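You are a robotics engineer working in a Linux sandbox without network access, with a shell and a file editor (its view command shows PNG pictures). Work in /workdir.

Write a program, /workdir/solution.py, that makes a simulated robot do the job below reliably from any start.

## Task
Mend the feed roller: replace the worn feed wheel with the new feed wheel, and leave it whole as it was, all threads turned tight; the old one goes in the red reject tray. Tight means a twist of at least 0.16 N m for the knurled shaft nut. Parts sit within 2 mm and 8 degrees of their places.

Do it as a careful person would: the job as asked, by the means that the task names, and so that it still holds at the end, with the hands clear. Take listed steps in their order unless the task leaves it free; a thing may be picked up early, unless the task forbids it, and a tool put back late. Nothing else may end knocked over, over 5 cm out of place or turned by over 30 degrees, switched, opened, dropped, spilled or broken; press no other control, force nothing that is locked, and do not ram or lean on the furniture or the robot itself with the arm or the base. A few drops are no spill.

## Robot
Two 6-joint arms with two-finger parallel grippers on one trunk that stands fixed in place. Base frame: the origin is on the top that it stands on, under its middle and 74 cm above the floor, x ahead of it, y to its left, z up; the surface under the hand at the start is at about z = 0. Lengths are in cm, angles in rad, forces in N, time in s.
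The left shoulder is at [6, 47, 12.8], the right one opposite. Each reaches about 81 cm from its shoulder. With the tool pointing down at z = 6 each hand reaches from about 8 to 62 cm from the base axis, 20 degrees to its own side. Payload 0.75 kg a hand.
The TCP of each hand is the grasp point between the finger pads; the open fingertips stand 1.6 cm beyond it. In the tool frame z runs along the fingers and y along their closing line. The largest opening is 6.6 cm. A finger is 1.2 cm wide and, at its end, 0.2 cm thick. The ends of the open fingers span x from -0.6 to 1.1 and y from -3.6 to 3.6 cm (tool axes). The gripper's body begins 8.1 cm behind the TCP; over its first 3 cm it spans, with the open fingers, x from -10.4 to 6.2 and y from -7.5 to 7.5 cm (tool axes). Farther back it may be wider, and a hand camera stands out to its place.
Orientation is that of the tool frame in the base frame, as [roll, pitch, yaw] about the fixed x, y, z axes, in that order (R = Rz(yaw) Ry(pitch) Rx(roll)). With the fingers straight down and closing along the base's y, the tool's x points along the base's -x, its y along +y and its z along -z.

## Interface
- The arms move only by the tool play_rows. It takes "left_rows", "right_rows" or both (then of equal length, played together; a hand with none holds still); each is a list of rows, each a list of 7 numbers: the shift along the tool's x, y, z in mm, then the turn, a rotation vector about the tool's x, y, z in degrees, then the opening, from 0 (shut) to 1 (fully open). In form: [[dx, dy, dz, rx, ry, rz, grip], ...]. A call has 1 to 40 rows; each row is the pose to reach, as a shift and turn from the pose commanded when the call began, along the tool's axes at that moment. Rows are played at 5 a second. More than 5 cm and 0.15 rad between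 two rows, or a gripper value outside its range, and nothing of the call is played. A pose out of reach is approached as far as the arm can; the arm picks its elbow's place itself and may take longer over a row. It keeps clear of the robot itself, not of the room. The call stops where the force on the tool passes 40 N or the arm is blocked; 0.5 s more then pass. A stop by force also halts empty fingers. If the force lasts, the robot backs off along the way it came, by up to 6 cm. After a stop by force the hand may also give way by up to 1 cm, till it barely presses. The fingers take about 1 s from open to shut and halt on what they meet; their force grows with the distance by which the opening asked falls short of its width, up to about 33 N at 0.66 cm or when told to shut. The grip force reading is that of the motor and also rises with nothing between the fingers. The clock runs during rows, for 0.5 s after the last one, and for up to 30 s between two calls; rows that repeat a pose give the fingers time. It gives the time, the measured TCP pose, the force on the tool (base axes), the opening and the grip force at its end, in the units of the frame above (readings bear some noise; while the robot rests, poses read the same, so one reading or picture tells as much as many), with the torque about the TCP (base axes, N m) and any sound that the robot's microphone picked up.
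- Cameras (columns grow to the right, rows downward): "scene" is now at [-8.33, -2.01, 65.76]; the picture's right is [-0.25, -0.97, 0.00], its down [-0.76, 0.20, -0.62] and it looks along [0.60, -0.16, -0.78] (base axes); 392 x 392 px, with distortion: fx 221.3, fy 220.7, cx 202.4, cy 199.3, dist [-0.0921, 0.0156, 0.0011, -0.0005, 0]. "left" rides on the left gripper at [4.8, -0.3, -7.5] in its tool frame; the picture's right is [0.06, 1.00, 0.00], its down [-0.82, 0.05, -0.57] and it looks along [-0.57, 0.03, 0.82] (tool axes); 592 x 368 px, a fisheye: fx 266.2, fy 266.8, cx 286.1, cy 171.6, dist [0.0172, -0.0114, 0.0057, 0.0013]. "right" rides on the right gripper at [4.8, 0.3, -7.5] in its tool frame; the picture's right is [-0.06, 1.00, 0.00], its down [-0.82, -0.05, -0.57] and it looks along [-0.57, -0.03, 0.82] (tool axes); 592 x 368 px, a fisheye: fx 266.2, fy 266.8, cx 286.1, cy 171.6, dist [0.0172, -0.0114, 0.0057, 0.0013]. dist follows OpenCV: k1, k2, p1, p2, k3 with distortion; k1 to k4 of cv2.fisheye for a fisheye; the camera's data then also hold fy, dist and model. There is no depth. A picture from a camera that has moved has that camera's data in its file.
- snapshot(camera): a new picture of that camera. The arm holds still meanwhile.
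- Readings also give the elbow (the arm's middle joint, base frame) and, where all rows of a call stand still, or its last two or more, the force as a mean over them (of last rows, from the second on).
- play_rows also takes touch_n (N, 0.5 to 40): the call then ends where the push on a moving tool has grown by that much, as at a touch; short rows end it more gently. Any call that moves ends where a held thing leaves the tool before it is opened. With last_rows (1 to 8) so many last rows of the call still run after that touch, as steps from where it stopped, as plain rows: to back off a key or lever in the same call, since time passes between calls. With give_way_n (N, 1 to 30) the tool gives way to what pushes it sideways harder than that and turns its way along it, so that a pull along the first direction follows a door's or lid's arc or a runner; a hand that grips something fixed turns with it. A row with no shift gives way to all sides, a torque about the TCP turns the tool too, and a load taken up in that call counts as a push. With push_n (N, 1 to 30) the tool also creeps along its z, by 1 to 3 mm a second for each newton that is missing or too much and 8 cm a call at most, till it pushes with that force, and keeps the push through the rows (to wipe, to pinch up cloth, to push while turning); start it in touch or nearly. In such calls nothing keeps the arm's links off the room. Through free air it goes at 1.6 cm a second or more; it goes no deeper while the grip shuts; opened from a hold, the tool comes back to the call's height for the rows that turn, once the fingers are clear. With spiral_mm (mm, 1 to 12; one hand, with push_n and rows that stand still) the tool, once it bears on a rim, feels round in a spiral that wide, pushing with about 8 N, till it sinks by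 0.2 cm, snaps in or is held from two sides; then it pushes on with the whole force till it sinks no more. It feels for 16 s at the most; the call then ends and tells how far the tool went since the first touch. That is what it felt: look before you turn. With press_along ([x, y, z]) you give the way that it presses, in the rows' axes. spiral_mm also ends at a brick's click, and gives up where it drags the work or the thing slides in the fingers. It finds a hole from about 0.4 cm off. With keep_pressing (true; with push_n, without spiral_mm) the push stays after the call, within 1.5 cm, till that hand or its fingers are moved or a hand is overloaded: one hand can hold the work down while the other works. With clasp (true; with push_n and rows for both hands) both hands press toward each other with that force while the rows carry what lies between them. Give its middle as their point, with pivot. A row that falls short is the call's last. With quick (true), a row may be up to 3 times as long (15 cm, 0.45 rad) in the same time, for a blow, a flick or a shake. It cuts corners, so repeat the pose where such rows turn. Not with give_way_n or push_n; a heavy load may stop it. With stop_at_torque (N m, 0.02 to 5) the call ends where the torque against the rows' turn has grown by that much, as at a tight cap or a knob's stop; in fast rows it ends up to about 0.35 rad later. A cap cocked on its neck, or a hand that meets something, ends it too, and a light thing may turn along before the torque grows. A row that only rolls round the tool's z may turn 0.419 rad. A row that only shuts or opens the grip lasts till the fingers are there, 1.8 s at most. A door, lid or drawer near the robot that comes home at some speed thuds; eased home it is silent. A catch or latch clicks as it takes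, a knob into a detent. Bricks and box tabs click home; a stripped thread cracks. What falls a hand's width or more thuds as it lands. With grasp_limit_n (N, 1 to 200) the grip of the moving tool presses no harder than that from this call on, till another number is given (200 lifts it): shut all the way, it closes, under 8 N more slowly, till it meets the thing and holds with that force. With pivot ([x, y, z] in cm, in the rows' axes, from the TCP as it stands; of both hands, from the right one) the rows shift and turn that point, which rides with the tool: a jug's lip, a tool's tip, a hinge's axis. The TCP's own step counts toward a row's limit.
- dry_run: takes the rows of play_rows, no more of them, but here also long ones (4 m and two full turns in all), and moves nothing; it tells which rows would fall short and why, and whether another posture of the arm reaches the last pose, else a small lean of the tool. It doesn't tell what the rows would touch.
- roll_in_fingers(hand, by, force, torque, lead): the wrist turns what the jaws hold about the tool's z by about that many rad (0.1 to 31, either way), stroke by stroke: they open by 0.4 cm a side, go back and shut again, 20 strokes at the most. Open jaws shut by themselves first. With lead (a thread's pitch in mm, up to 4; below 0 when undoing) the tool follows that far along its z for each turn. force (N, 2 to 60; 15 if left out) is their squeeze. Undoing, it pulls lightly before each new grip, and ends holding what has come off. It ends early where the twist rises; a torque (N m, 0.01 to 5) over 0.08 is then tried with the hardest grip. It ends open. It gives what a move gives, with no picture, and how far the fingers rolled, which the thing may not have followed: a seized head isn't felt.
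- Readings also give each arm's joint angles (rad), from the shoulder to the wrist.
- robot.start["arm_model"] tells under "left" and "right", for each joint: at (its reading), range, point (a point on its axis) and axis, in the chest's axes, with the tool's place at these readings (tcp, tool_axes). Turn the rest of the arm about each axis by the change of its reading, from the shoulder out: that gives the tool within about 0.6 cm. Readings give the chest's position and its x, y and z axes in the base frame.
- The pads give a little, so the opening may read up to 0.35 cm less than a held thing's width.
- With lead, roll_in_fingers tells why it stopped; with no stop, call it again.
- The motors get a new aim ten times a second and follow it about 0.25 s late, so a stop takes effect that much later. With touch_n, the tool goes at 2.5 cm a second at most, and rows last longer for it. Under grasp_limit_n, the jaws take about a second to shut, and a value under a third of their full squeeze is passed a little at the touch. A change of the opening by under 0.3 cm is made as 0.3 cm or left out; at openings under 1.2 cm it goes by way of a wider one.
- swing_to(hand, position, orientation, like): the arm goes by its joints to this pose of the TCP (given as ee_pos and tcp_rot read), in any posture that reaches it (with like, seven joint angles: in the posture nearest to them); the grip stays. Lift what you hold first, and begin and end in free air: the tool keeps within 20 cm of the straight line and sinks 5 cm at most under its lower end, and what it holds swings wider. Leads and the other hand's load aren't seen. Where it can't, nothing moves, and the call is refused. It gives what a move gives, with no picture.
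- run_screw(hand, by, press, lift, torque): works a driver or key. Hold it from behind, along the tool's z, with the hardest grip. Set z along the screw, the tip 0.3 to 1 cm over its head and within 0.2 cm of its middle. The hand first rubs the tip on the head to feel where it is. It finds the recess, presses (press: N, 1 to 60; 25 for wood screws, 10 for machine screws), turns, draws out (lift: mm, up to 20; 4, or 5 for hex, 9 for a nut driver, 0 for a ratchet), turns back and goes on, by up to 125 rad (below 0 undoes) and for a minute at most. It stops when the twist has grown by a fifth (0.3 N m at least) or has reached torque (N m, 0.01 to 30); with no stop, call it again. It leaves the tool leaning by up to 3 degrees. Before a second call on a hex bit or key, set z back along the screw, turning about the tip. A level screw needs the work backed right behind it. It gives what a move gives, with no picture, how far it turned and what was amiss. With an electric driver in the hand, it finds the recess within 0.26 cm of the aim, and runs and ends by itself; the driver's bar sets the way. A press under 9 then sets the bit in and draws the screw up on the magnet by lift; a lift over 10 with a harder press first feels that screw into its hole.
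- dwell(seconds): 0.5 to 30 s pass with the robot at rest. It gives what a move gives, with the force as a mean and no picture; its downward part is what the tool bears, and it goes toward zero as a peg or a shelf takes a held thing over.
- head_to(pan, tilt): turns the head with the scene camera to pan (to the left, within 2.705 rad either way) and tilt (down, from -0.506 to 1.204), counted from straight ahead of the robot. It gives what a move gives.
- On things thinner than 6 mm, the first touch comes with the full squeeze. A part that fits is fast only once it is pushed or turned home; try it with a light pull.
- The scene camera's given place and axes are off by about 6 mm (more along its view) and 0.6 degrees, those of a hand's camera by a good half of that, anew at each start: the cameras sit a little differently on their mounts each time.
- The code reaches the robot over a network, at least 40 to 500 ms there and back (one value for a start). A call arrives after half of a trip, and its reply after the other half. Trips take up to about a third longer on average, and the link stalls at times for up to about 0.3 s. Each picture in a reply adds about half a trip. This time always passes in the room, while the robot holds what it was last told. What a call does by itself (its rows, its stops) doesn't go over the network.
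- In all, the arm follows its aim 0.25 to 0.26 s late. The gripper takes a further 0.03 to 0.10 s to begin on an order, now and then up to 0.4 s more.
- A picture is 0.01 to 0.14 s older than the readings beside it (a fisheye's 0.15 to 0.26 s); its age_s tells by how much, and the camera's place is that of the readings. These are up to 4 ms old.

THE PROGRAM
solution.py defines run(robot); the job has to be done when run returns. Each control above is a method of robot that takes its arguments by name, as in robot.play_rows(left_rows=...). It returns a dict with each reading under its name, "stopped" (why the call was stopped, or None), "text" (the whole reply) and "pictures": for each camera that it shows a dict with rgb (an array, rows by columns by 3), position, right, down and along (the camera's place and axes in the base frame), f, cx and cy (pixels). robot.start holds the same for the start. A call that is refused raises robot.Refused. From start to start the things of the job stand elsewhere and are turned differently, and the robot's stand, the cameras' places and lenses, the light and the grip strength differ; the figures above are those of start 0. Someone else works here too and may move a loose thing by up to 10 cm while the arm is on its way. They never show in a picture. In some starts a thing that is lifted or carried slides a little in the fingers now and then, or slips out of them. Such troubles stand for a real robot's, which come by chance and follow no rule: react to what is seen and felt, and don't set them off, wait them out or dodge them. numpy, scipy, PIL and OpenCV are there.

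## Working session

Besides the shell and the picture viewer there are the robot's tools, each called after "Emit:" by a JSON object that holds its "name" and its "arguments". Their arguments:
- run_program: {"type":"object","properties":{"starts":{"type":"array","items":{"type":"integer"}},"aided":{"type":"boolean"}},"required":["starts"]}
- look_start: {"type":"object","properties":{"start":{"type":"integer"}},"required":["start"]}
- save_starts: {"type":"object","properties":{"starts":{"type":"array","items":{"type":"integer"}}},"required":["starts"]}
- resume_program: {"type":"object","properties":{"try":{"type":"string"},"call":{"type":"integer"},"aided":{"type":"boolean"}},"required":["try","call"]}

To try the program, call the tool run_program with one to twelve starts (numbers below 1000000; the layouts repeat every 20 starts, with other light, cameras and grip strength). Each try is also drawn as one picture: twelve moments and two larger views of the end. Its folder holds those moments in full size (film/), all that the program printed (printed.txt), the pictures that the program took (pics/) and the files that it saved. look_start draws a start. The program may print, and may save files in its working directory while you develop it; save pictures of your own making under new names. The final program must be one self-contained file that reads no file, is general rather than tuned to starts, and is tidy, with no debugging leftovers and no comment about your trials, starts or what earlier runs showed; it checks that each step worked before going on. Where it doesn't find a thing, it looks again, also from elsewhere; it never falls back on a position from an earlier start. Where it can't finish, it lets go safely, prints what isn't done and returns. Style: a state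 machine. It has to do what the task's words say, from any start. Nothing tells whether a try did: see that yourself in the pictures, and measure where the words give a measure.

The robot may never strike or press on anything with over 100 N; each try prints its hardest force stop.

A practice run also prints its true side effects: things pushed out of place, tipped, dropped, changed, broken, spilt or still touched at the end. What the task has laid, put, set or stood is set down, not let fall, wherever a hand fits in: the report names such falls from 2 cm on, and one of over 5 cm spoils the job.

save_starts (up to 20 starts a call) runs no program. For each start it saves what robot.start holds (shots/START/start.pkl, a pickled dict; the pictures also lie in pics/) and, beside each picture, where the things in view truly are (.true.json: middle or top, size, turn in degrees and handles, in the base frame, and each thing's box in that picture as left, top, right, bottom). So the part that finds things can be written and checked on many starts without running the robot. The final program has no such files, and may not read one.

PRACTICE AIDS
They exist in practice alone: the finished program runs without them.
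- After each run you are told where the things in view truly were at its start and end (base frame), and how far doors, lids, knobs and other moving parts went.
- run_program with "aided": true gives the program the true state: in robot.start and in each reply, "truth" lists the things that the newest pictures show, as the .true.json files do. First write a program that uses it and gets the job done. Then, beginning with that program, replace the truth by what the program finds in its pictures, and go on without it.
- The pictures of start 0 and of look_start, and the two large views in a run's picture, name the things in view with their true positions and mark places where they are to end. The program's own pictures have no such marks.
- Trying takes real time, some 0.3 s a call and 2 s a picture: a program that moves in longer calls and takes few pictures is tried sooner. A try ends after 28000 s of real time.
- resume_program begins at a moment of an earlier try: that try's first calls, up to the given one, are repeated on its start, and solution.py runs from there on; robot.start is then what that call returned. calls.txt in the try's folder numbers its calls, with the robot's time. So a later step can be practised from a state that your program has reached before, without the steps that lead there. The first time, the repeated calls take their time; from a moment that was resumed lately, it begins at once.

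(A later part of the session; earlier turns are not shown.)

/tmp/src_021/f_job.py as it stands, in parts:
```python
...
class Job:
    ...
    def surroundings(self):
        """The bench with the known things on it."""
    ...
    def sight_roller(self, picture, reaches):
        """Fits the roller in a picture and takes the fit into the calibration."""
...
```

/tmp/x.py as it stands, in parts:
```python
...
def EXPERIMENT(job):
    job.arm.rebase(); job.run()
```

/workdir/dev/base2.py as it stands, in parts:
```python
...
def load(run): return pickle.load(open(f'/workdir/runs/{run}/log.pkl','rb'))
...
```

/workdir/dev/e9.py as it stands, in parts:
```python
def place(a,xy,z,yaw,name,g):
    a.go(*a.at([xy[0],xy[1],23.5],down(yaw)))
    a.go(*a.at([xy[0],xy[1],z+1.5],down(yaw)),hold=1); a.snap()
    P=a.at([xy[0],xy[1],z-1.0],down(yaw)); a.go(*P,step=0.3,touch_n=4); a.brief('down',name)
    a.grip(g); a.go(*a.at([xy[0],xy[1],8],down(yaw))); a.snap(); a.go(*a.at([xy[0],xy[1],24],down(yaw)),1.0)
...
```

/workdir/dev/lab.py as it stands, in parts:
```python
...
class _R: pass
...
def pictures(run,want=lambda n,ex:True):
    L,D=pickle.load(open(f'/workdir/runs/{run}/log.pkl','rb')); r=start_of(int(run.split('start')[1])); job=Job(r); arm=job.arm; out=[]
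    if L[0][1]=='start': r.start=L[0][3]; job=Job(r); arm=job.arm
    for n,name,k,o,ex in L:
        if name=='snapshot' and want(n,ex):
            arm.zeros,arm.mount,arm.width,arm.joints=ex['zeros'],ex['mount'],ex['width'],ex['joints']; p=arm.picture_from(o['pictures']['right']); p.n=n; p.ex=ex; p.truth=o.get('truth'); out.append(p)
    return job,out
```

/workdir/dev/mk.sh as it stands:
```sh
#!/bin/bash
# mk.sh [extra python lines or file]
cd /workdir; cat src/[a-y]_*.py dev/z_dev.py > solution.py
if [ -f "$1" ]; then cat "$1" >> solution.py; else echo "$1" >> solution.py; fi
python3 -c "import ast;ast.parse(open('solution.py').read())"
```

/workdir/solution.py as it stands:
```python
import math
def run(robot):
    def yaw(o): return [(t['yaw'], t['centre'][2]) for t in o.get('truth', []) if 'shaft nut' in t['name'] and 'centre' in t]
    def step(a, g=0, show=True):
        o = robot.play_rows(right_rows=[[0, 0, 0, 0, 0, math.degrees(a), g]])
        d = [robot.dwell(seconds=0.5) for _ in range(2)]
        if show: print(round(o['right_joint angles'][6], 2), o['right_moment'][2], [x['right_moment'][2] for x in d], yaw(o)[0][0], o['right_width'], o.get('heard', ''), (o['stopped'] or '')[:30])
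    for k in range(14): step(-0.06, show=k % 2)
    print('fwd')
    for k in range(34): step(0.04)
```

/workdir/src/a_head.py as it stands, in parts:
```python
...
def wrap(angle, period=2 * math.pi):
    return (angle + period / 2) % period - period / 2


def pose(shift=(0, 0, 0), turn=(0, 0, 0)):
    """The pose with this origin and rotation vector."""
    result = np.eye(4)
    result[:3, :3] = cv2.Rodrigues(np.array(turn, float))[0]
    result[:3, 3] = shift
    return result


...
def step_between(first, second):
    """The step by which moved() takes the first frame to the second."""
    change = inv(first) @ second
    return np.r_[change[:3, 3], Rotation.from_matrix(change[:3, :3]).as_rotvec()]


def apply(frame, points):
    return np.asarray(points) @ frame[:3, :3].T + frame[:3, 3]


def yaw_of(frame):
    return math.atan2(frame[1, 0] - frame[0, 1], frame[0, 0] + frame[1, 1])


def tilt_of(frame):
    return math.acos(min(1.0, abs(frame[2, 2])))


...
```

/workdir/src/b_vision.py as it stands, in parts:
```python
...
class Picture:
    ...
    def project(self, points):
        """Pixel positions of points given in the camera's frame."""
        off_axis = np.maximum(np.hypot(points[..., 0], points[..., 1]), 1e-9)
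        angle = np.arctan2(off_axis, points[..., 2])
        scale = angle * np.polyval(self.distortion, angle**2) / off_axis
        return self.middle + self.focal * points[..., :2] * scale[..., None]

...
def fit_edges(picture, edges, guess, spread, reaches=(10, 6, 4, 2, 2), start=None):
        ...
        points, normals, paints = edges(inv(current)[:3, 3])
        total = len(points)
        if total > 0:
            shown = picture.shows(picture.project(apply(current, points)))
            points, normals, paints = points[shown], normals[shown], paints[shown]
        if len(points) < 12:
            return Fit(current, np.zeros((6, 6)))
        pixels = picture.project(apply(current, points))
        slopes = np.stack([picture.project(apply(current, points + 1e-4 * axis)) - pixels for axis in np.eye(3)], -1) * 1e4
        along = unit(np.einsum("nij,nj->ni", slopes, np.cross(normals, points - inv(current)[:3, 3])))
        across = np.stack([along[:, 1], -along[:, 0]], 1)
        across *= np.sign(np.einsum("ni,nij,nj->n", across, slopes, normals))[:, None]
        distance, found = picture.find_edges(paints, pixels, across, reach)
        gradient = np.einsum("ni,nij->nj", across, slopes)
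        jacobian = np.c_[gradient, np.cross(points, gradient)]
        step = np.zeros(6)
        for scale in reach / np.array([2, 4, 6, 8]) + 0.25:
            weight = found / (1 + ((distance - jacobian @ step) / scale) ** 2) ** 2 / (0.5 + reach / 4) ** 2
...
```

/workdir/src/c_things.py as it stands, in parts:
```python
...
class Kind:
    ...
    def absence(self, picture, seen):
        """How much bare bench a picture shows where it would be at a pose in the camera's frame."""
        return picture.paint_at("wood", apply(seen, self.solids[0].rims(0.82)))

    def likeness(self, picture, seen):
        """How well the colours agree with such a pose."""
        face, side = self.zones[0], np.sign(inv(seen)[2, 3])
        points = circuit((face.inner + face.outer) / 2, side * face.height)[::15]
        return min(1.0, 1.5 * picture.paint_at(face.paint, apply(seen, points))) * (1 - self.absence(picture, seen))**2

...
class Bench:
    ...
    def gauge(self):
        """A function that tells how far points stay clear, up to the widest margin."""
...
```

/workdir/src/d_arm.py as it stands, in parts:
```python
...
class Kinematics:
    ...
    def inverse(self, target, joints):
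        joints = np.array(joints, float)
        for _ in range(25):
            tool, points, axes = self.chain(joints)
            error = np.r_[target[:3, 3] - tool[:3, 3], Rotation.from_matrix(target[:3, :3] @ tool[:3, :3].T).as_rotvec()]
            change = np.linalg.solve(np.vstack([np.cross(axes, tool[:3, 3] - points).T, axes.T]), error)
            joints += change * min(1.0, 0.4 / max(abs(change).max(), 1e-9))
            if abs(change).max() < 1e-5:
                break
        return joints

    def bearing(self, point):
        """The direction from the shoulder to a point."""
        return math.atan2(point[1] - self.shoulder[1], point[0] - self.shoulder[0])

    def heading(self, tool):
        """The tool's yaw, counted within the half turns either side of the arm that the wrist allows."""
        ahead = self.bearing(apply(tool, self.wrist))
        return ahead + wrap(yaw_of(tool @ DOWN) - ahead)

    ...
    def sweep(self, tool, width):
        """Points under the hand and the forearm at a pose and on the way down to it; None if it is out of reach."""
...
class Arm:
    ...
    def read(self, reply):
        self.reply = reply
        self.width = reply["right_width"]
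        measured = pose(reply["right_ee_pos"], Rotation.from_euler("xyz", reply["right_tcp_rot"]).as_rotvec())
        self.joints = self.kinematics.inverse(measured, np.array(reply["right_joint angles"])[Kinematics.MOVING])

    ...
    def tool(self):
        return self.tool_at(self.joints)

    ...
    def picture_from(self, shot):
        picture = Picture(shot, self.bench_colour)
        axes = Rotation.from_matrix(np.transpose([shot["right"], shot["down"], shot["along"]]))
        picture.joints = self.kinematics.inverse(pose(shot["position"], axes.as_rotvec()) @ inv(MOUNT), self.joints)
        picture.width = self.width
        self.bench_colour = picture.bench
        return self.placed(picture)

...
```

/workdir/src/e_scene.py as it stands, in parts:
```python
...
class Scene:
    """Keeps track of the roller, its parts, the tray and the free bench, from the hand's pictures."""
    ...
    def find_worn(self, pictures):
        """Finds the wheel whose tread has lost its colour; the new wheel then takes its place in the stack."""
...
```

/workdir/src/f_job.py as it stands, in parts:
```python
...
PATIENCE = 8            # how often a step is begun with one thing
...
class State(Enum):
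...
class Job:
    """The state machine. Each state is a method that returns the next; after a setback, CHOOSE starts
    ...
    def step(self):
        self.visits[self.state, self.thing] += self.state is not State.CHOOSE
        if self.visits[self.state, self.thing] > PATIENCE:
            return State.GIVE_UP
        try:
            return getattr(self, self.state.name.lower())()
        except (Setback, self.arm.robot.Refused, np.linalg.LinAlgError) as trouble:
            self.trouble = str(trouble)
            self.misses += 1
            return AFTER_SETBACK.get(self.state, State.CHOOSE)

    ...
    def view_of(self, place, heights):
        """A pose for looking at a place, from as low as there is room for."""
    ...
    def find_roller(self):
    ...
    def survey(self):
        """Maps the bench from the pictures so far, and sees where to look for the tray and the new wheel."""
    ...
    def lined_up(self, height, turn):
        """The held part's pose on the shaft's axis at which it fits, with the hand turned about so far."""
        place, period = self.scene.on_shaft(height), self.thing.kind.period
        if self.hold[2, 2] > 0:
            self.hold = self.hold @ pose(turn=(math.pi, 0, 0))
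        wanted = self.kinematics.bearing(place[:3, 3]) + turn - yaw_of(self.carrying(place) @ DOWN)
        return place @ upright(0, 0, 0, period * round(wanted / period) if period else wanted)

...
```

```bash
cd /workdir
python3 - <<'EOF'
def sub(path, old, new):
    s = open(path).read(); assert s.count(old) == 1, (path, old, s.count(old)); open(path, 'w').write(s.replace(old, new))
sub('src/f_job.py', '''        if self.hold[2, 2] > 0:
            self.hold = self.hold @ pose(turn=(math.pi, 0, 0))
''', '')
sub('src/f_job.py', '''        self.visits[self.state, self.thing] += self.state is not State.CHOOSE
        if self.visits[self.state, self.thing] > PATIENCE:
''', '''        self.visits[self.state, self.thing] += 1
        if self.state is not State.CHOOSE and self.visits[self.state, self.thing] > PATIENCE:
''')
sub('src/b_vision.py', '''        slopes = np.stack([picture.project(apply(current, points + 1e-4 * axis)) - pixels for axis in np.eye(3)], -1) * 1e4
''', '''        slopes = np.stack([1e4 * (picture.project(apply(current, points + 1e-4 * axis)) - pixels)
                           for axis in np.eye(3)], -1)
''')
sub('src/d_arm.py', '''            error = np.r_[target[:3, 3] - tool[:3, 3], Rotation.from_matrix(target[:3, :3] @ tool[:3, :3].T).as_rotvec()]
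''', '''            error = (step_between(tool, target).reshape(2, 3) @ tool[:3, :3].T).ravel()
''')
EOF
cat > dev/z_dev.py <<'EOF'


# ================= development harness (not part of the final program)
import pickle as _pk, sys as _s, types as _t, time as _time, traceback as _tb
np.set_printoptions(precision=2, suppress=True, linewidth=200)
_J = {}
def _say(*a):
    if 'out' in _J: print(_J['n'], *a, file=_J['out'], flush=True)
def _truth(kind, near):
    T = _J.get('truth') or []; job = _J['job']
    key = {'nut': 'shaft nut', 'worn feed wheel': 'worn'}.get(kind.name, kind.name)
    c = [t for t in T if key in t['name'] and 'centre' in t and (kind is WORN_WHEEL or 'worn' not in t['name'])]
    if not c or 'base' not in _J: return ''
    rel = inv(job.scene.roller) @ near
    t = min(c, key=lambda t: norm(np.array(t['centre']) - _J['base'] - rel[:3, 3]))
    return f"err {rel[:3,3] - (np.array(t['centre']) - _J['base'])} yawerr {math.degrees(wrap(yaw_of(rel) - rad(t['yaw'] + 90), kind.period)) if kind.period else 0:.1f} ttilt {t['tilt']}"
def _rel(W):
    rel = inv(_J['job'].scene.roller) @ W
    return f"{rel[:3,3]} yaw {math.degrees(yaw_of(rel)):.1f} tilt {math.degrees(tilt_of(rel)):.1f}"
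def _held():
    job = _J['job']; r = job.arm.reply; s = f"F {r['right_wrist_force']} Mz {r['right_moment'][2]} w {r['right_width']} {'STOP' if r['stopped'] else ''}"
    if job.hold is None: return s
    W = job.arm.tool @ job.hold
    return f"part {_rel(W)} {s} {_truth(job.thing.kind, W)}"
def _after(cls, name, f):
    inner = getattr(cls, name)
    def g(self, *a, **k):
        o = inner(self, *a, **k)
        if 'out' in _J: f(self, o, *a, **k)
        return o
    setattr(cls, name, g)
def _fits(kind, o, p, fits):
    top = sorted(fits, key=lambda f: -f.count * f.support)[:2]
    _say('  fits', kind.name, [f'{f.support:.2f}/{f.count}/{f.share:.2f}/L{kind.likeness(p, f.pose):.2f}' for f in top], 'NONE' if o is None else _rel(o) + ' ' + _truth(kind, o))
_after(Kind, 'best_of', _fits)
_after(Calibration, 'add', lambda c, o, fit, joints=None: joints is not None and _say(f'  sight {fit.support:.2f} {fit.count}'))
_after(Scene, 'sight_roller', lambda s, o, *a: o or _say('  sight FAILED'))
_after(Job, 'measure_hold', lambda j, o, p: _say('  hold', o, j.hold[:3, 3], f'crooked {math.degrees(tilt_of(j.hold)):.1f}', _held()))
_after(Job, 'pass_step', lambda j, o, place, level: _say('  step', level, o, _held()))
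_after(Job, 'follows_pull', lambda j, o: _say('  pull', o, _held()))
_after(Job, 'turn_nut', lambda j, o, angle, **k: abs(angle) > 1 and _say('  stroke', o, f'{j.thing.place[2,3]:.2f} j6 {j.arm.joints[5]:.2f}', _held(), _truth(NUT, j.thing.place)))
_after(Arm, 'twist', lambda a, o: _say(f'  twist {o:.3f} j6 {a.joints[5]:.2f} w {a.width}'))
_after(Job, 'shut', lambda j, o: j.state.name in ('FETCH', 'TAKE_OFF') and _say('  shut', _held()))
def _room(s, o, options, width, taken=None):
    k = s.arm.kinematics; cost = [c for c, t in options if t is o][0]
    _say(f"  plan {o[:3,3]} turn {math.degrees(wrap(k.heading(o) - k.bearing(o[:3,3]))):.0f} lean {math.degrees(tilt_of(o)):.0f} cost {cost:.2f} room {s.surroundings(taken).gauge()(k.sweep(o, width)):.2f}")
_after(Scene, 'roomiest', _room)
def _wrap_end():
    inner = Job.end_hold
    def g(self, *a): _say('  end_hold', _held()); return inner(self, *a)
    Job.end_hold = g
    take = Scene.take_in
    def h(self, p):
        v = {t: t.kind.absence(p, inv(p.camera) @ t.place) for t in self.things if t.lying}
        for t, a in v.items():
            if a > 0.5 * t.kind.gone: _say('  absence', t, f'{a:.2f}', _truth(t.kind, t.place))
        take(self, p)
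    Scene.take_in = h
_wrap_end()
class _Rec:
    def __init__(s, robot): s._r = robot; s.start = robot.start; s.Refused = robot.Refused
    def __getattr__(s, name):
        def f(**k):
            o = getattr(s._r, name)(**k); _J['n'] += 1
            if 'truth' in o: _J['truth'] = o['truth']
            job = _J.get('job'); ex = {}
            if job is not None: ex = dict(state=job.state.name, part=job.thing and job.thing.kind.name, hold=job.hold, zeros=job.arm.zeros.copy(), mount=job.arm.mount, roller=job.scene.roller, goal=job.arm.goal.copy(), command=job.arm.command.copy(), width=job.arm.width, joints=job.arm.joints.copy(), things=[(t.kind.name, t.where.name, t.place, t.seat) for t in job.scene.things])
            if o.get('stopped'): _say('  STOP', o['stopped'][:110])
            for x in o:
                if 'sound' in x or 'heard' in x: _say('  SOUND', o[x])
            _J['log'].append((_J['n'], name, k, {x: y for x, y in o.items() if x != 'text' or o.get('stopped')}, ex)); return o
        return f
class _Pick(_pk.Pickler):
    def persistent_id(s, o):
        if isinstance(o, Kind): return [k for k, v in globals().items() if v is o][0]
        if isinstance(o, _Rec): return 'robot'
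        if isinstance(o, (State, Where)): return f'{type(o).__name__}.{o.name}'
class _Unpick(_pk.Unpickler):
    def persistent_load(s, i): return _J['rec'] if i == 'robot' else eval(i)
def run(robot):
    rec = _Rec(robot); _J.clear(); _J.update(n=0, log=[], rec=rec, truth=robot.start.get('truth'), out=open('dev.txt', 'w')); t0 = _time.time(); notes = []
    if RESUME:
        job, _J['n'], b = _Unpick(open(f'/workdir/runs/{RESUME[0]}/ck_{RESUME[1]}.pkl', 'rb')).load()
        if b is not None: _J['base'] = b
    else:
        job = Job(rec); _J['log'].append((0, 'start', {}, robot.start, {}))
    _J['job'] = job; inner = Job.step
    def step(self):
        if 'base' not in _J:
            for t in _J.get('truth') or []:
                if 'shaft nut' in t['name'] and 'centre' in t: _J['base'] = np.r_[t['centre'][:2], 0]
        if self.state.name == 'CHOOSE' or self.state.name in ('RUN_DOWN', 'TIGHTEN'):
            with open(f"ck_{_J['n']}.pkl", 'wb') as f: _Pick(f).dump((self, _J['n'], _J.get('base')))
        if self.state.name != 'CHOOSE': _say(f"== {self.state.name} {self.thing or ''} t={self.arm.reply['time']} real={_time.time() - t0:.0f}")
        if self.state.name == 'SURVEY': _say('  cal', self.scene.calibration.values.round(3).tolist())
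        if STOP and STOP(self): return State.DONE
        last, self.trouble, state = self.trouble, None, self.state
        o = inner(self)
        if self.trouble: _say('!! SETBACK', self.trouble); notes.append(f"{_J['n']}:{state.name}:{self.trouble}")
        self.trouble = self.trouble or last
        return o
    Job.step = step
    try:
        (EXPERIMENT or Job.run)(job)
    except Exception:
        print(_tb.format_exc()[-700:])
    finally:
        Job.step = inner
        print(f"calls {_J['n']} t={job.arm.reply['time']} real={_time.time() - t0:.0f}", *notes, sep='\n  ')
        _pk.dump((_J['log'], None), open('log.pkl', 'wb')); cv2.imwrite('bench.png', np.uint8(255 - 9 * job.scene.bench.heights)); _J.pop('out').close()
RESUME = None; STOP = None; EXPERIMENT = None
_m = _t.ModuleType('sol'); _m.__dict__.update(globals()); _s.modules['sol'] = _m
for _v in list(globals().values()):
    if isinstance(_v, type) and _v.__module__ == __name__: _v.__module__ = 'sol'
EOF
cat > /tmp/t1.py <<'EOF'
exec(open('/workdir/dev/lab.py').read())
# offline: roller finding, calibration, survey on logged pictures
for run in sys.argv[1:]:
    t0=time.time()
    L,_=pickle.load(open(f'/workdir/runs/{run}/log.pkl','rb')); r=_R(); r.start=L[0][3]; job=Job(r); arm=job.arm; sc=job.scene
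    snaps=[(n,o,ex) for n,name,k,o,ex in L if name=='snapshot']
    def pic(o,ex):
        arm.width,arm.joints=ex['width'],ex['joints']; return arm.picture_from(o['pictures']['right'])
    job.pictures+= [pic(o,ex) for n,o,ex in snaps if ex['state']=='FIND_ROLLER']
    ok=sc.find_roller(job.pictures); seen=[]
    for n,o,ex in snaps:
        if ex['state']=='CALIBRATE':
            p=pic(o,ex); job.pictures.append(p)
            if sc.sight_roller(p,(24, 16, 10, 6, 3, 2) if len(seen) < 3 else (10, 6, 3, 2)): seen.append(p)
    sc.find_worn(seen); job.survey()
    T=[t for n,o,ex in snaps[:11] for t in o['truth'] if 'centre' in t]
    base=np.r_[[t for t in T if 'shaft nut' in t['name']][0]['centre'][:2],0]
    tray=[t for t in T if 'reject tray' in t['name']][0]; new=[t for t in T if t['name']=='feed wheel' and t['centre'][2]<2]
    rel=lambda P:(inv(sc.roller)@P)[:3,3]+base
    print(run,ok,len(seen),f'yaw {math.degrees(yaw_of(sc.roller)):.1f}','tray',rel(sc.tray.place)-tray['centre'],f"{math.degrees(yaw_of(inv(sc.roller)@sc.tray.place)):.0f} vs {tray['yaw']}",'new',rel(sc.stack[2].place)-new[0]['centre'] if new else None,f'{time.time()-t0:.0f}s')
    t0=time.time(); job.state=State.SEARCH
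    for th in (sc.tray,sc.stack[2]):
        job.thing=th; job.visits[job.state,th]=1
        v=job.view_of(th.place,(11,15,19) if th.kind.round else ()); k=job.kinematics
        print('    view',th,v[:3,3],f'turn {math.degrees(wrap(k.heading(v)-k.bearing(th.place[:3,3]))):.0f}',f'{time.time()-t0:.1f}s')
EOF
python3 /tmp/t1.py 021_start21 021_start27 021_start29 021_start26 021_start33
```

```text
021_start21 True 7 yaw -0.7 tray [-0.213 -0.181  0.02 ] 0 vs -90.0 new [-0.02   0.053 -0.099] 54s
    view the reject tray [ 41.056 -10.794  23.5  ] turn 0 0.4s
    view the feed wheel [ 24.807 -22.904  11.   ] turn 0 1.2s
021_start27 True 7 yaw 0.1 tray [-0.253 -0.142  0.001] 0 vs -90.0 new [-0.06   0.034 -0.054] 62s
    view the reject tray [ 40.929 -10.475  23.5  ] turn 0 0.3s
    view the feed wheel [ 22.884 -13.972  11.   ] turn 0 0.7s
021_start29 True 7 yaw -0.7 tray [-0.252 -0.224  0.007] -0 vs -90.0 new [-0.048  0.047  0.049] 46s
    view the reject tray [ 41.13  -10.824  23.5  ] turn 0 0.3s
    view the feed wheel [ 22.427 -38.085  23.5  ] turn 120 1.5s
021_start26 True 7 yaw -0.1 tray [-0.02  -0.035 -0.215] 104 vs -166.0 new [-0.048  0.018  0.003] 58s
    view the reject tray [ 36.358 -32.471  23.5  ] turn 0 0.2s
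    view the feed wheel [28.439 -4.813 11.   ] turn -40 0.8s
021_start33 True 7 yaw 0.3 tray [-0.119 -0.229  0.017] 0 vs -90.0 new [0.005 0.066 0.001] 40s
    view the reject tray [ 40.784 -10.024  23.5  ] turn 0 0.3s
    view the feed wheel [ 45.2   -17.469  23.5  ] turn 0 1.3s
```

```bash
cd /workdir; python3 -m cProfile -s cumtime /tmp/t1.py 021_start21 2>&1 | head -45 | cut -c1-150; nproc; python3 -c "import cv2; print(cv2.getNumThreads())"
```

```text
021_start21 True 7 yaw -0.7 tray [-0.213 -0.181  0.02 ] 0 vs -90.0 new [-0.02   0.053 -0.099] 51s
    view the reject tray [ 41.056 -10.794  23.5  ] turn 0 0.5s
    view the feed wheel [ 24.807 -22.904  11.   ] turn 0 1.1s
         3639227 function calls (3621352 primitive calls) in 53.392 seconds

   Ordered by: cumulative time

   ncalls  tottime  percall  cumtime  percall filename:lineno(function)
    539/1    0.034    0.000   53.396   53.396 {built-in method builtins.exec}
        1    0.012    0.012   53.396   53.396 t1.py:1(<module>)
        1    0.001    0.001   22.849   22.849 f_job.py:211(survey)
      126    0.252    0.002   22.136    0.176 b_vision.py:212(fit_edges)
        2    0.001    0.000   21.767   10.884 e_scene.py:162(guess)
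       29    0.324    0.011   21.711    0.749 c_things.py:188(spot)
       24    0.008    0.000   20.265    0.844 c_things.py:213(spot_flat)
        1    0.002    0.002   19.774   19.774 e_scene.py:81(find_roller)
      680    0.167    0.000   19.628    0.029 b_vision.py:179(visible_edges)
      362    0.015    0.000   19.337    0.053 c_things.py:117(edges)
     2040    0.189    0.000   19.205    0.009 b_vision.py:190(met)
      678   19.106    0.028   19.106    0.028 {filter2D}
    23922   14.546    0.001   18.613    0.001 b_vision.py:168(hit)
        7    0.000    0.000    6.617    0.945 e_scene.py:100(sight_roller)
       12    0.001    0.000    4.120    0.343 d_arm.py:323(add)
       12    0.000    0.000    4.117    0.343 _util.py:684(inner)
       12    0.001    0.000    4.116    0.343 least_squares.py:266(least_squares)
      992    0.007    0.000    3.991    0.004 _differentiable_functions.py:413(__call__)
      992    0.005    0.000    3.981    0.004 least_squares.py:262(__call__)
      992    0.165    0.000    3.975    0.004 d_arm.py:331(misfit)
    86800    3.884    0.000    3.884    0.000 {method 'reduce' of 'numpy.ufunc' objects}
       62    0.004    0.000    3.806    0.061 _numdiff.py:278(approx_derivative)
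       62    0.012    0.000    3.789    0.061 _numdiff.py:663(_dense_difference)
      930    0.014    0.000    3.768    0.004 _numdiff.py:871(__call__)
       12    0.000    0.000    3.335    0.278 trf.py:113(trf)
       12    0.005    0.000    3.335    0.278 trf.py:415(trf_no_bounds)
       62    0.001    0.000    3.083    0.050 _differentiable_functions.py:739(jac)
       62    0.001    0.000    3.081    0.050 _differentiable_functions.py:702(_update_jac)
       50    0.001    0.000    3.080    0.062 _differentiable_functions.py:438(__call__)
    28007    0.052    0.000    2.731    0.000 {method 'min' of 'numpy.ndarray' objects}
       72    0.007    0.000    2.690    0.037 __init__.py:1(<module>)
    28007    0.026    0.000    2.679    0.000 _methods.py:45(_amin)
    10030    0.650    0.000    2.496    0.000 a_head.py:54(step_between)
     3849    0.553    0.000    2.198    0.001 d_arm.py:83(chain)
     3228    0.012    0.000    1.844    0.001 d_arm.py:94(forward)
    29273    0.243    0.000    1.824    0.000 a_head.py:33(pose)
       12    0.003    0.000    1.766    0.147 d_arm.py:285(picture_from)
2
2
```

```bash
cd /workdir; dev/mk.sh ""
```

```text
(no output)
```

Emit:
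{"name": "run_program", "arguments": {"starts": [25,27,29,31,32,34], "aided": true}}

```text
start 25: the program ran to its end; ended at 902 s after 383 calls; force stops 0; side effects: none; picture: runs/023_start25/film.png
truly, at the start (base frame, cm): feed wheel middle [39.6, -14.5, 5.6], turned -90.0 degrees; wheel spacer middle [39.6, -14.5, 7.6], turned -90.0 degrees; feed wheel middle [28.1, -10.8, 1.2], turned 155.0 degrees; wheel spacer middle [39.6, -14.5, 11.6], turned -90.0 degrees; feed wheel middle [39.6, -14.5, 13.6], turned -90.0 degrees; ball bearing middle [39.6, -14.5, 15.4], turned -90.0 degrees; chain sprocket middle [39.6, -14.5, 16.8], turned -90.0 degrees; knurled shaft nut middle [39.6, -14.5, 18.3], turned -90.0 degrees; worn feed wheel middle [39.6, -14.5, 9.6], turned -90.0 degrees; red reject tray top [50.6, -0.5, 0.4], turned -90.0 degrees; rail thumb nut middle [28.6, 41.5, 2.7], turned -90.0 degrees; terminal rail middle [34.1, 39.0, 3.1], turned -90.0 degrees; housing end plate middle [40.6, 39.0, 3.4], turned -90.0 degrees; rail thumb nut middle [28.6, 36.5, 2.7], turned -90.0 degrees; cable grommet middle [23.9, 34.0, 2.7], turned -90.0 degrees; housing parts board middle [35.1, 39.0, 1.3], turned -90.0 degrees
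truly, at the end (base frame, cm): feed wheel middle [39.6, -14.5, 5.6], turned -90.0 degrees; wheel spacer middle [39.6, -14.5, 7.6], turned -90.0 degrees; feed wheel middle [39.6, -14.5, 9.6], turned 89.0 degrees; wheel spacer middle [39.6, -14.5, 11.6], turned -76.0 degrees; feed wheel middle [39.6, -14.5, 13.6], turned -89.0 degrees; ball bearing middle [39.6, -14.5, 15.4], turned -113.0 degrees; chain sprocket middle [39.6, -14.5, 16.8], turned -90.0 degrees; knurled shaft nut middle [39.6, -14.5, 18.3], turned 68.0 degrees; worn feed wheel middle [51.3, -0.2, 1.6], turned -87.0 degrees; red reject tray top [50.6, -0.5, 0.4], turned -90.0 degrees; rail thumb nut middle [28.6, 41.5, 2.7], turned -90.0 degrees; terminal rail middle [34.1, 39.0, 3.1], turned -90.0 degrees; housing end plate middle [40.6, 39.0, 3.4], turned -90.0 degrees; rail thumb nut middle [28.6, 36.5, 2.7], turned -90.0 degrees; cable grommet middle [23.9, 34.0, 2.7], turned -90.0 degrees; housing parts board middle [35.1, 39.0, 1.3], turned -90.0 degrees
truly, parts that move: housing rear flange turns from 0 (shut) to 110 (open) degrees: -0 at the start, -0 to -0 on the way, -0 at the end; housing front flange turns from 0 (shut) to 110 (open) degrees: -0 at the start, -0 to -0 on the way, -0 at the end
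The roller is mended.
calls 383 t=901.5 real=790
  258:FETCH:the bearing is no longer where it was

start 27: the program ran to its end; ended at 839 s after 397 calls; force stops 0; side effects: none; picture: runs/023_start27/film.png
truly, at the start (base frame, cm): feed wheel middle [39.6, -14.5, 5.6], turned -90.0 degrees; wheel spacer middle [39.6, -14.5, 7.6], turned -90.0 degrees; feed wheel middle [25.4, -8.9, 1.2], turned -48.0 degrees; wheel spacer middle [39.6, -14.5, 11.6], turned -90.0 degrees; feed wheel middle [39.6, -14.5, 13.6], turned -90.0 degrees; ball bearing middle [39.6, -14.5, 15.4], turned -90.0 degrees; chain sprocket middle [39.6, -14.5, 16.8], turned -90.0 degrees; knurled shaft nut middle [39.6, -14.5, 18.3], turned -90.0 degrees; worn feed wheel middle [39.6, -14.5, 9.6], turned -90.0 degrees; red reject tray top [50.6, -0.5, 0.4], turned -90.0 degrees; rail thumb nut middle [28.6, 41.5, 2.7], turned -90.0 degrees; terminal rail middle [34.1, 39.0, 3.1], turned -90.0 degrees; rail thumb nut middle [28.6, 36.5, 2.7], turned -90.0 degrees; housing end plate middle [40.6, 39.0, 3.4], turned -90.0 degrees; cable grommet middle [23.9, 34.0, 2.7], turned -90.0 degrees; housing parts board middle [35.1, 39.0, 1.3], turned -90.0 degrees
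truly, at the end (base frame, cm): feed wheel middle [39.6, -14.5, 5.6], turned -90.0 degrees; wheel spacer middle [39.6, -14.5, 7.6], turned -90.0 degrees; feed wheel middle [39.6, -14.5, 9.6], turned -90.0 degrees; wheel spacer middle [39.6, -14.5, 11.6], turned -60.0 degrees; feed wheel middle [39.6, -14.5, 13.6], turned -90.0 degrees; ball bearing middle [39.6, -14.5, 15.4], turned -76.0 degrees; chain sprocket middle [39.6, -14.5, 16.8], turned -90.0 degrees; knurled shaft nut middle [39.6, -14.5, 18.3], turned 72.0 degrees; worn feed wheel middle [51.2, -0.2, 1.6], turned -86.0 degrees; red reject tray top [50.7, -0.5, 0.4], turned -90.0 degrees; rail thumb nut middle [28.6, 41.5, 2.7], turned -90.0 degrees; terminal rail middle [34.1, 39.0, 3.1], turned -90.0 degrees; rail thumb nut middle [28.6, 36.5, 2.7], turned -90.0 degrees; housing end plate middle [40.6, 39.0, 3.4], turned -90.0 degrees; cable grommet middle [23.9, 34.0, 2.7], turned -90.0 degrees; housing parts board middle [35.1, 39.0, 1.3], turned -90.0 degrees
truly, parts that move: housing front flange turns from 0 (shut) to 110 (open) degrees: -0 at the start, -0 to -0 on the way, -0 at the end; housing rear flange turns from 0 (shut) to 110 (open) degrees: -0 at the start, -0 to -0 on the way, -0 at the end
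The roller is mended.
calls 397 t=838.5 real=765

start 29: the program ran to its end; ended at 894 s after 393 calls; force stops 0; side effects: none; picture: runs/023_start29/film.png
truly, at the start (base frame, cm): feed wheel middle [34.6, -19.5, 5.6], turned -90.0 degrees; wheel spacer middle [34.6, -19.5, 7.6], turned -90.0 degrees; feed wheel middle [17.1, -36.1, 1.2], turned -115.0 degrees; wheel spacer middle [34.6, -19.5, 11.6], turned -90.0 degrees; feed wheel middle [34.6, -19.5, 13.6], turned -90.0 degrees; chain sprocket middle [34.6, -19.5, 16.8], turned -90.0 degrees; knurled shaft nut middle [34.6, -19.5, 18.3], turned -90.0 degrees; worn feed wheel middle [34.6, -19.5, 9.6], turned -90.0 degrees; red reject tray top [45.6, -5.5, 0.4], turned -90.0 degrees; housing end plate middle [35.6, 34.0, 3.4], turned -90.0 degrees; rail thumb nut middle [23.6, 36.5, 2.7], turned -90.0 degrees; terminal rail middle [29.1, 34.0, 3.1], turned -90.0 degrees; housing end plate middle [41.1, 34.0, 3.4], turned -90.0 degrees; housing parts board middle [30.1, 34.0, 1.3], turned -90.0 degrees; rail thumb nut middle [23.6, 31.5, 2.7], turned -90.0 degrees; cable grommet middle [18.9, 29.0, 2.7], turned -90.0 degrees
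truly, at the end (base frame, cm): feed wheel middle [34.6, -19.5, 5.6], turned -90.0 degrees; feed wheel middle [34.6, -19.5, 9.6], turned 30.0 degrees; feed wheel middle [34.6, -19.5, 13.6], turned -90.0 degrees; chain sprocket middle [34.6, -19.5, 16.8], turned -90.0 degrees; knurled shaft nut middle [34.6, -19.5, 18.3], turned 67.0 degrees; worn feed wheel middle [45.6, -5.7, 1.6], turned 92.0 degrees; red reject tray top [45.6, -5.5, 0.4], turned -90.0 degrees; housing end plate middle [35.6, 34.0, 3.4], turned -90.0 degrees; rail thumb nut middle [23.6, 36.5, 2.7], turned -90.0 degrees; terminal rail middle [29.1, 34.0, 3.1], turned -90.0 degrees; housing end plate middle [41.1, 34.0, 3.4], turned -90.0 degrees; housing parts board middle [30.1, 34.0, 1.3], turned -90.0 degrees; rail thumb nut middle [23.6, 31.5, 2.7], turned -90.0 degrees; cable grommet middle [18.9, 29.0, 2.7], turned -90.0 degrees; rail spacer middle [23.6, 26.5, 2.4], turned -90.0 degrees; feed roller leaflet middle [52.9, -38.1, 13.3], turned -95.0 degrees
truly, parts that move: housing rear flange turns from 0 (shut) to 110 (open) degrees: -0 at the start, -0 to -0 on the way, -0 at the end; housing front flange turns from 0 (shut) to 110 (open) degrees: -0 at the start, -0 to -0 on the way, -0 at the end
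The roller is mended.
calls 393 t=893.8 real=802

start 31: the program ran to its end; ended at 948 s after 376 calls; force stops 0; side effects: none; picture: runs/023_start31/film.png
truly, at the start (base frame, cm): feed wheel middle [39.6, -14.5, 5.6], turned -90.0 degrees; wheel spacer middle [39.6, -14.5, 7.6], turned -90.0 degrees; feed wheel middle [45.2, -23.6, 1.2], turned 14.0 degrees; wheel spacer middle [39.6, -14.5, 11.6], turned -90.0 degrees; feed wheel middle [39.6, -14.5, 13.6], turned -90.0 degrees; ball bearing middle [39.6, -14.5, 15.4], turned -90.0 degrees; chain sprocket middle [39.6, -14.5, 16.8], turned -90.0 degrees; knurled shaft nut middle [39.6, -14.5, 18.3], turned -90.0 degrees; worn feed wheel middle [39.6, -14.5, 9.6], turned -90.0 degrees; red reject tray top [50.6, -0.5, 0.4], turned -90.0 degrees; rail thumb nut middle [28.6, 41.5, 2.7], turned -90.0 degrees; terminal rail middle [34.1, 39.0, 3.1], turned -90.0 degrees; rail thumb nut middle [28.6, 36.5, 2.7], turned -90.0 degrees; housing end plate middle [40.6, 39.0, 3.4], turned -90.0 degrees; cable grommet middle [23.9, 34.0, 2.7], turned -90.0 degrees; housing parts board middle [35.1, 39.0, 1.3], turned -90.0 degrees
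truly, at the end (base frame, cm): feed wheel middle [39.6, -14.5, 5.6], turned -90.0 degrees; wheel spacer middle [39.6, -14.5, 7.6], turned -90.0 degrees; feed wheel middle [39.6, -14.5, 9.6], turned 150.0 degrees; wheel spacer middle [39.7, -14.5, 11.6], turned -81.0 degrees; feed wheel middle [39.6, -14.5, 13.6], turned -90.0 degrees; ball bearing middle [39.6, -14.5, 15.4], turned -76.0 degrees; chain sprocket middle [39.6, -14.5, 16.8], turned -90.0 degrees; knurled shaft nut middle [39.6, -14.5, 18.3], turned 70.0 degrees; worn feed wheel middle [51.3, -0.6, 1.6], turned -88.0 degrees; red reject tray top [50.7, -0.4, 0.4], turned -90.0 degrees; rail thumb nut middle [28.6, 41.5, 2.7], turned -90.0 degrees; terminal rail middle [34.1, 39.0, 3.1], turned -90.0 degrees; rail thumb nut middle [28.6, 36.5, 2.7], turned -90.0 degrees; housing end plate middle [40.6, 39.0, 3.4], turned -90.0 degrees; cable grommet middle [23.9, 34.0, 2.7], turned -90.0 degrees; housing parts board middle [35.1, 39.0, 1.3], turned -90.0 degrees
truly, parts that move: housing front flange turns from 0 (shut) to 110 (open) degrees: -0 at the start, -0 to -0 on the way, -0 at the end; housing rear flange turns from 0 (shut) to 110 (open) degrees: -0 at the start, -0 to -0 on the way, -0 at the end
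The roller is mended.
calls 376 t=947.4 real=822

start 32: the program ran to its end; ended at 745 s after 349 calls; force stops 0; side effects: none; picture: runs/023_start32/film.png
truly, at the start (base frame, cm): feed wheel middle [39.6, -14.5, 5.6], turned -90.0 degrees; wheel spacer middle [39.6, -14.5, 7.6], turned -90.0 degrees; feed wheel middle [38.4, -3.2, 1.2], turned -175.0 degrees; feed wheel middle [39.6, -14.5, 13.6], turned -90.0 degrees; chain sprocket middle [39.6, -14.5, 16.8], turned -90.0 degrees; knurled shaft nut middle [39.6, -14.5, 18.3], turned -90.0 degrees; worn feed wheel middle [39.6, -14.5, 9.6], turned -90.0 degrees; red reject tray top [50.6, -0.5, 0.4], turned -90.0 degrees; rail thumb nut middle [28.6, 41.5, 2.7], turned -90.0 degrees; terminal rail middle [34.1, 39.0, 3.1], turned -90.0 degrees; rail thumb nut middle [28.6, 36.5, 2.7], turned -90.0 degrees; housing end plate middle [40.6, 39.0, 3.4], turned -90.0 degrees; cable grommet middle [23.9, 34.0, 2.7], turned -90.0 degrees; housing parts board middle [35.1, 39.0, 1.3], turned -90.0 degrees; housing end plate middle [46.1, 39.0, 3.4], turned -90.0 degrees; rail spacer middle [28.6, 31.5, 2.4], turned -90.0 degrees
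truly, at the end (base frame, cm): feed wheel middle [39.6, -14.5, 5.6], turned -90.0 degrees; wheel spacer middle [39.6, -14.5, 7.6], turned -90.0 degrees; feed wheel middle [39.6, -14.5, 9.6], turned 89.0 degrees; feed wheel middle [39.6, -14.5, 13.6], turned -90.0 degrees; chain sprocket middle [39.6, -14.5, 16.8], turned -90.0 degrees; knurled shaft nut middle [39.6, -14.5, 18.3], turned 71.0 degrees; worn feed wheel middle [51.3, -0.6, 1.6], turned -85.0 degrees; red reject tray top [50.6, -0.5, 0.4], turned -90.0 degrees; rail thumb nut middle [28.6, 41.5, 2.7], turned -90.0 degrees; terminal rail middle [34.1, 39.0, 3.1], turned -90.0 degrees; rail thumb nut middle [28.6, 36.5, 2.7], turned -90.0 degrees; housing end plate middle [40.6, 39.0, 3.4], turned -90.0 degrees; cable grommet middle [23.9, 34.0, 2.7], turned -90.0 degrees; housing parts board middle [35.1, 39.0, 1.3], turned -90.0 degrees; housing end plate middle [46.1, 39.0, 3.4], turned -90.0 degrees; rail spacer middle [28.6, 31.5, 2.4], turned -90.0 degrees
truly, parts that move: housing front flange turns from 0 (shut) to 110 (open) degrees: -0 at the start, -0 to -0 on the way, -0 at the end; housing rear flange turns from 0 (shut) to 110 (open) degrees: -0 at the start, -0 to -0 on the way, -0 at the end
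The roller is mended.
calls 349 t=744.9 real=717

start 34: the program ran to its end; ended at 775 s after 371 calls; force stops 0; side effects: none; picture: runs/023_start34/film.png
truly, at the start (base frame, cm): feed wheel middle [39.6, -14.5, 5.6], turned -90.0 degrees; wheel spacer middle [39.6, -14.5, 7.6], turned -90.0 degrees; feed wheel middle [28.5, -18.5, 1.2], turned -5.0 degrees; wheel spacer middle [39.6, -14.5, 11.6], turned -90.0 degrees; feed wheel middle [39.6, -14.5, 13.6], turned -90.0 degrees; ball bearing middle [39.6, -14.5, 15.4], turned -90.0 degrees; chain sprocket middle [39.6, -14.5, 16.8], turned -90.0 degrees; knurled shaft nut middle [39.6, -14.5, 18.3], turned -90.0 degrees; worn feed wheel middle [39.6, -14.5, 9.6], turned -90.0 degrees; red reject tray top [50.6, -0.5, 0.4], turned -90.0 degrees; rail thumb nut middle [28.6, 41.5, 2.7], turned -90.0 degrees; terminal rail middle [34.1, 39.0, 3.1], turned -90.0 degrees; rail thumb nut middle [28.6, 36.5, 2.7], turned -90.0 degrees; housing end plate middle [40.6, 39.0, 3.4], turned -90.0 degrees; cable grommet middle [23.9, 34.0, 2.7], turned -90.0 degrees; housing parts board middle [35.1, 39.0, 1.3], turned -90.0 degrees
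truly, at the end (base frame, cm): feed wheel middle [39.6, -14.5, 5.6], turned -90.0 degrees; wheel spacer middle [39.6, -14.5, 7.6], turned -90.0 degrees; feed wheel middle [39.6, -14.5, 9.6], turned -150.0 degrees; wheel spacer middle [39.6, -14.5, 11.6], turned -79.0 degrees; feed wheel middle [39.6, -14.5, 13.6], turned -90.0 degrees; ball bearing middle [39.6, -14.5, 15.4], turned -76.0 degrees; chain sprocket middle [39.6, -14.5, 16.8], turned -90.0 degrees; knurled shaft nut middle [39.6, -14.5, 18.3], turned 72.0 degrees; worn feed wheel middle [50.8, -0.6, 1.6], turned -69.0 degrees; red reject tray top [50.6, -0.4, 0.4], turned -90.0 degrees; rail thumb nut middle [28.6, 41.5, 2.7], turned -90.0 degrees; terminal rail middle [34.1, 39.0, 3.1], turned -90.0 degrees; rail thumb nut middle [28.6, 36.5, 2.7], turned -90.0 degrees; housing end plate middle [40.6, 39.0, 3.4], turned -90.0 degrees; cable grommet middle [23.9, 34.0, 2.7], turned -90.0 degrees; housing parts board middle [35.1, 39.0, 1.3], turned -90.0 degrees
truly, parts that move: housing front flange turns from 0 (shut) to 110 (open) degrees: -0 at the start, -0 to -0 on the way, -0 at the end; housing rear flange turns from 0 (shut) to 110 (open) degrees: -0 at the start, -0 to -0 on the way, -0 at the end
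The roller is mended.
calls 371 t=774.9 real=732
```

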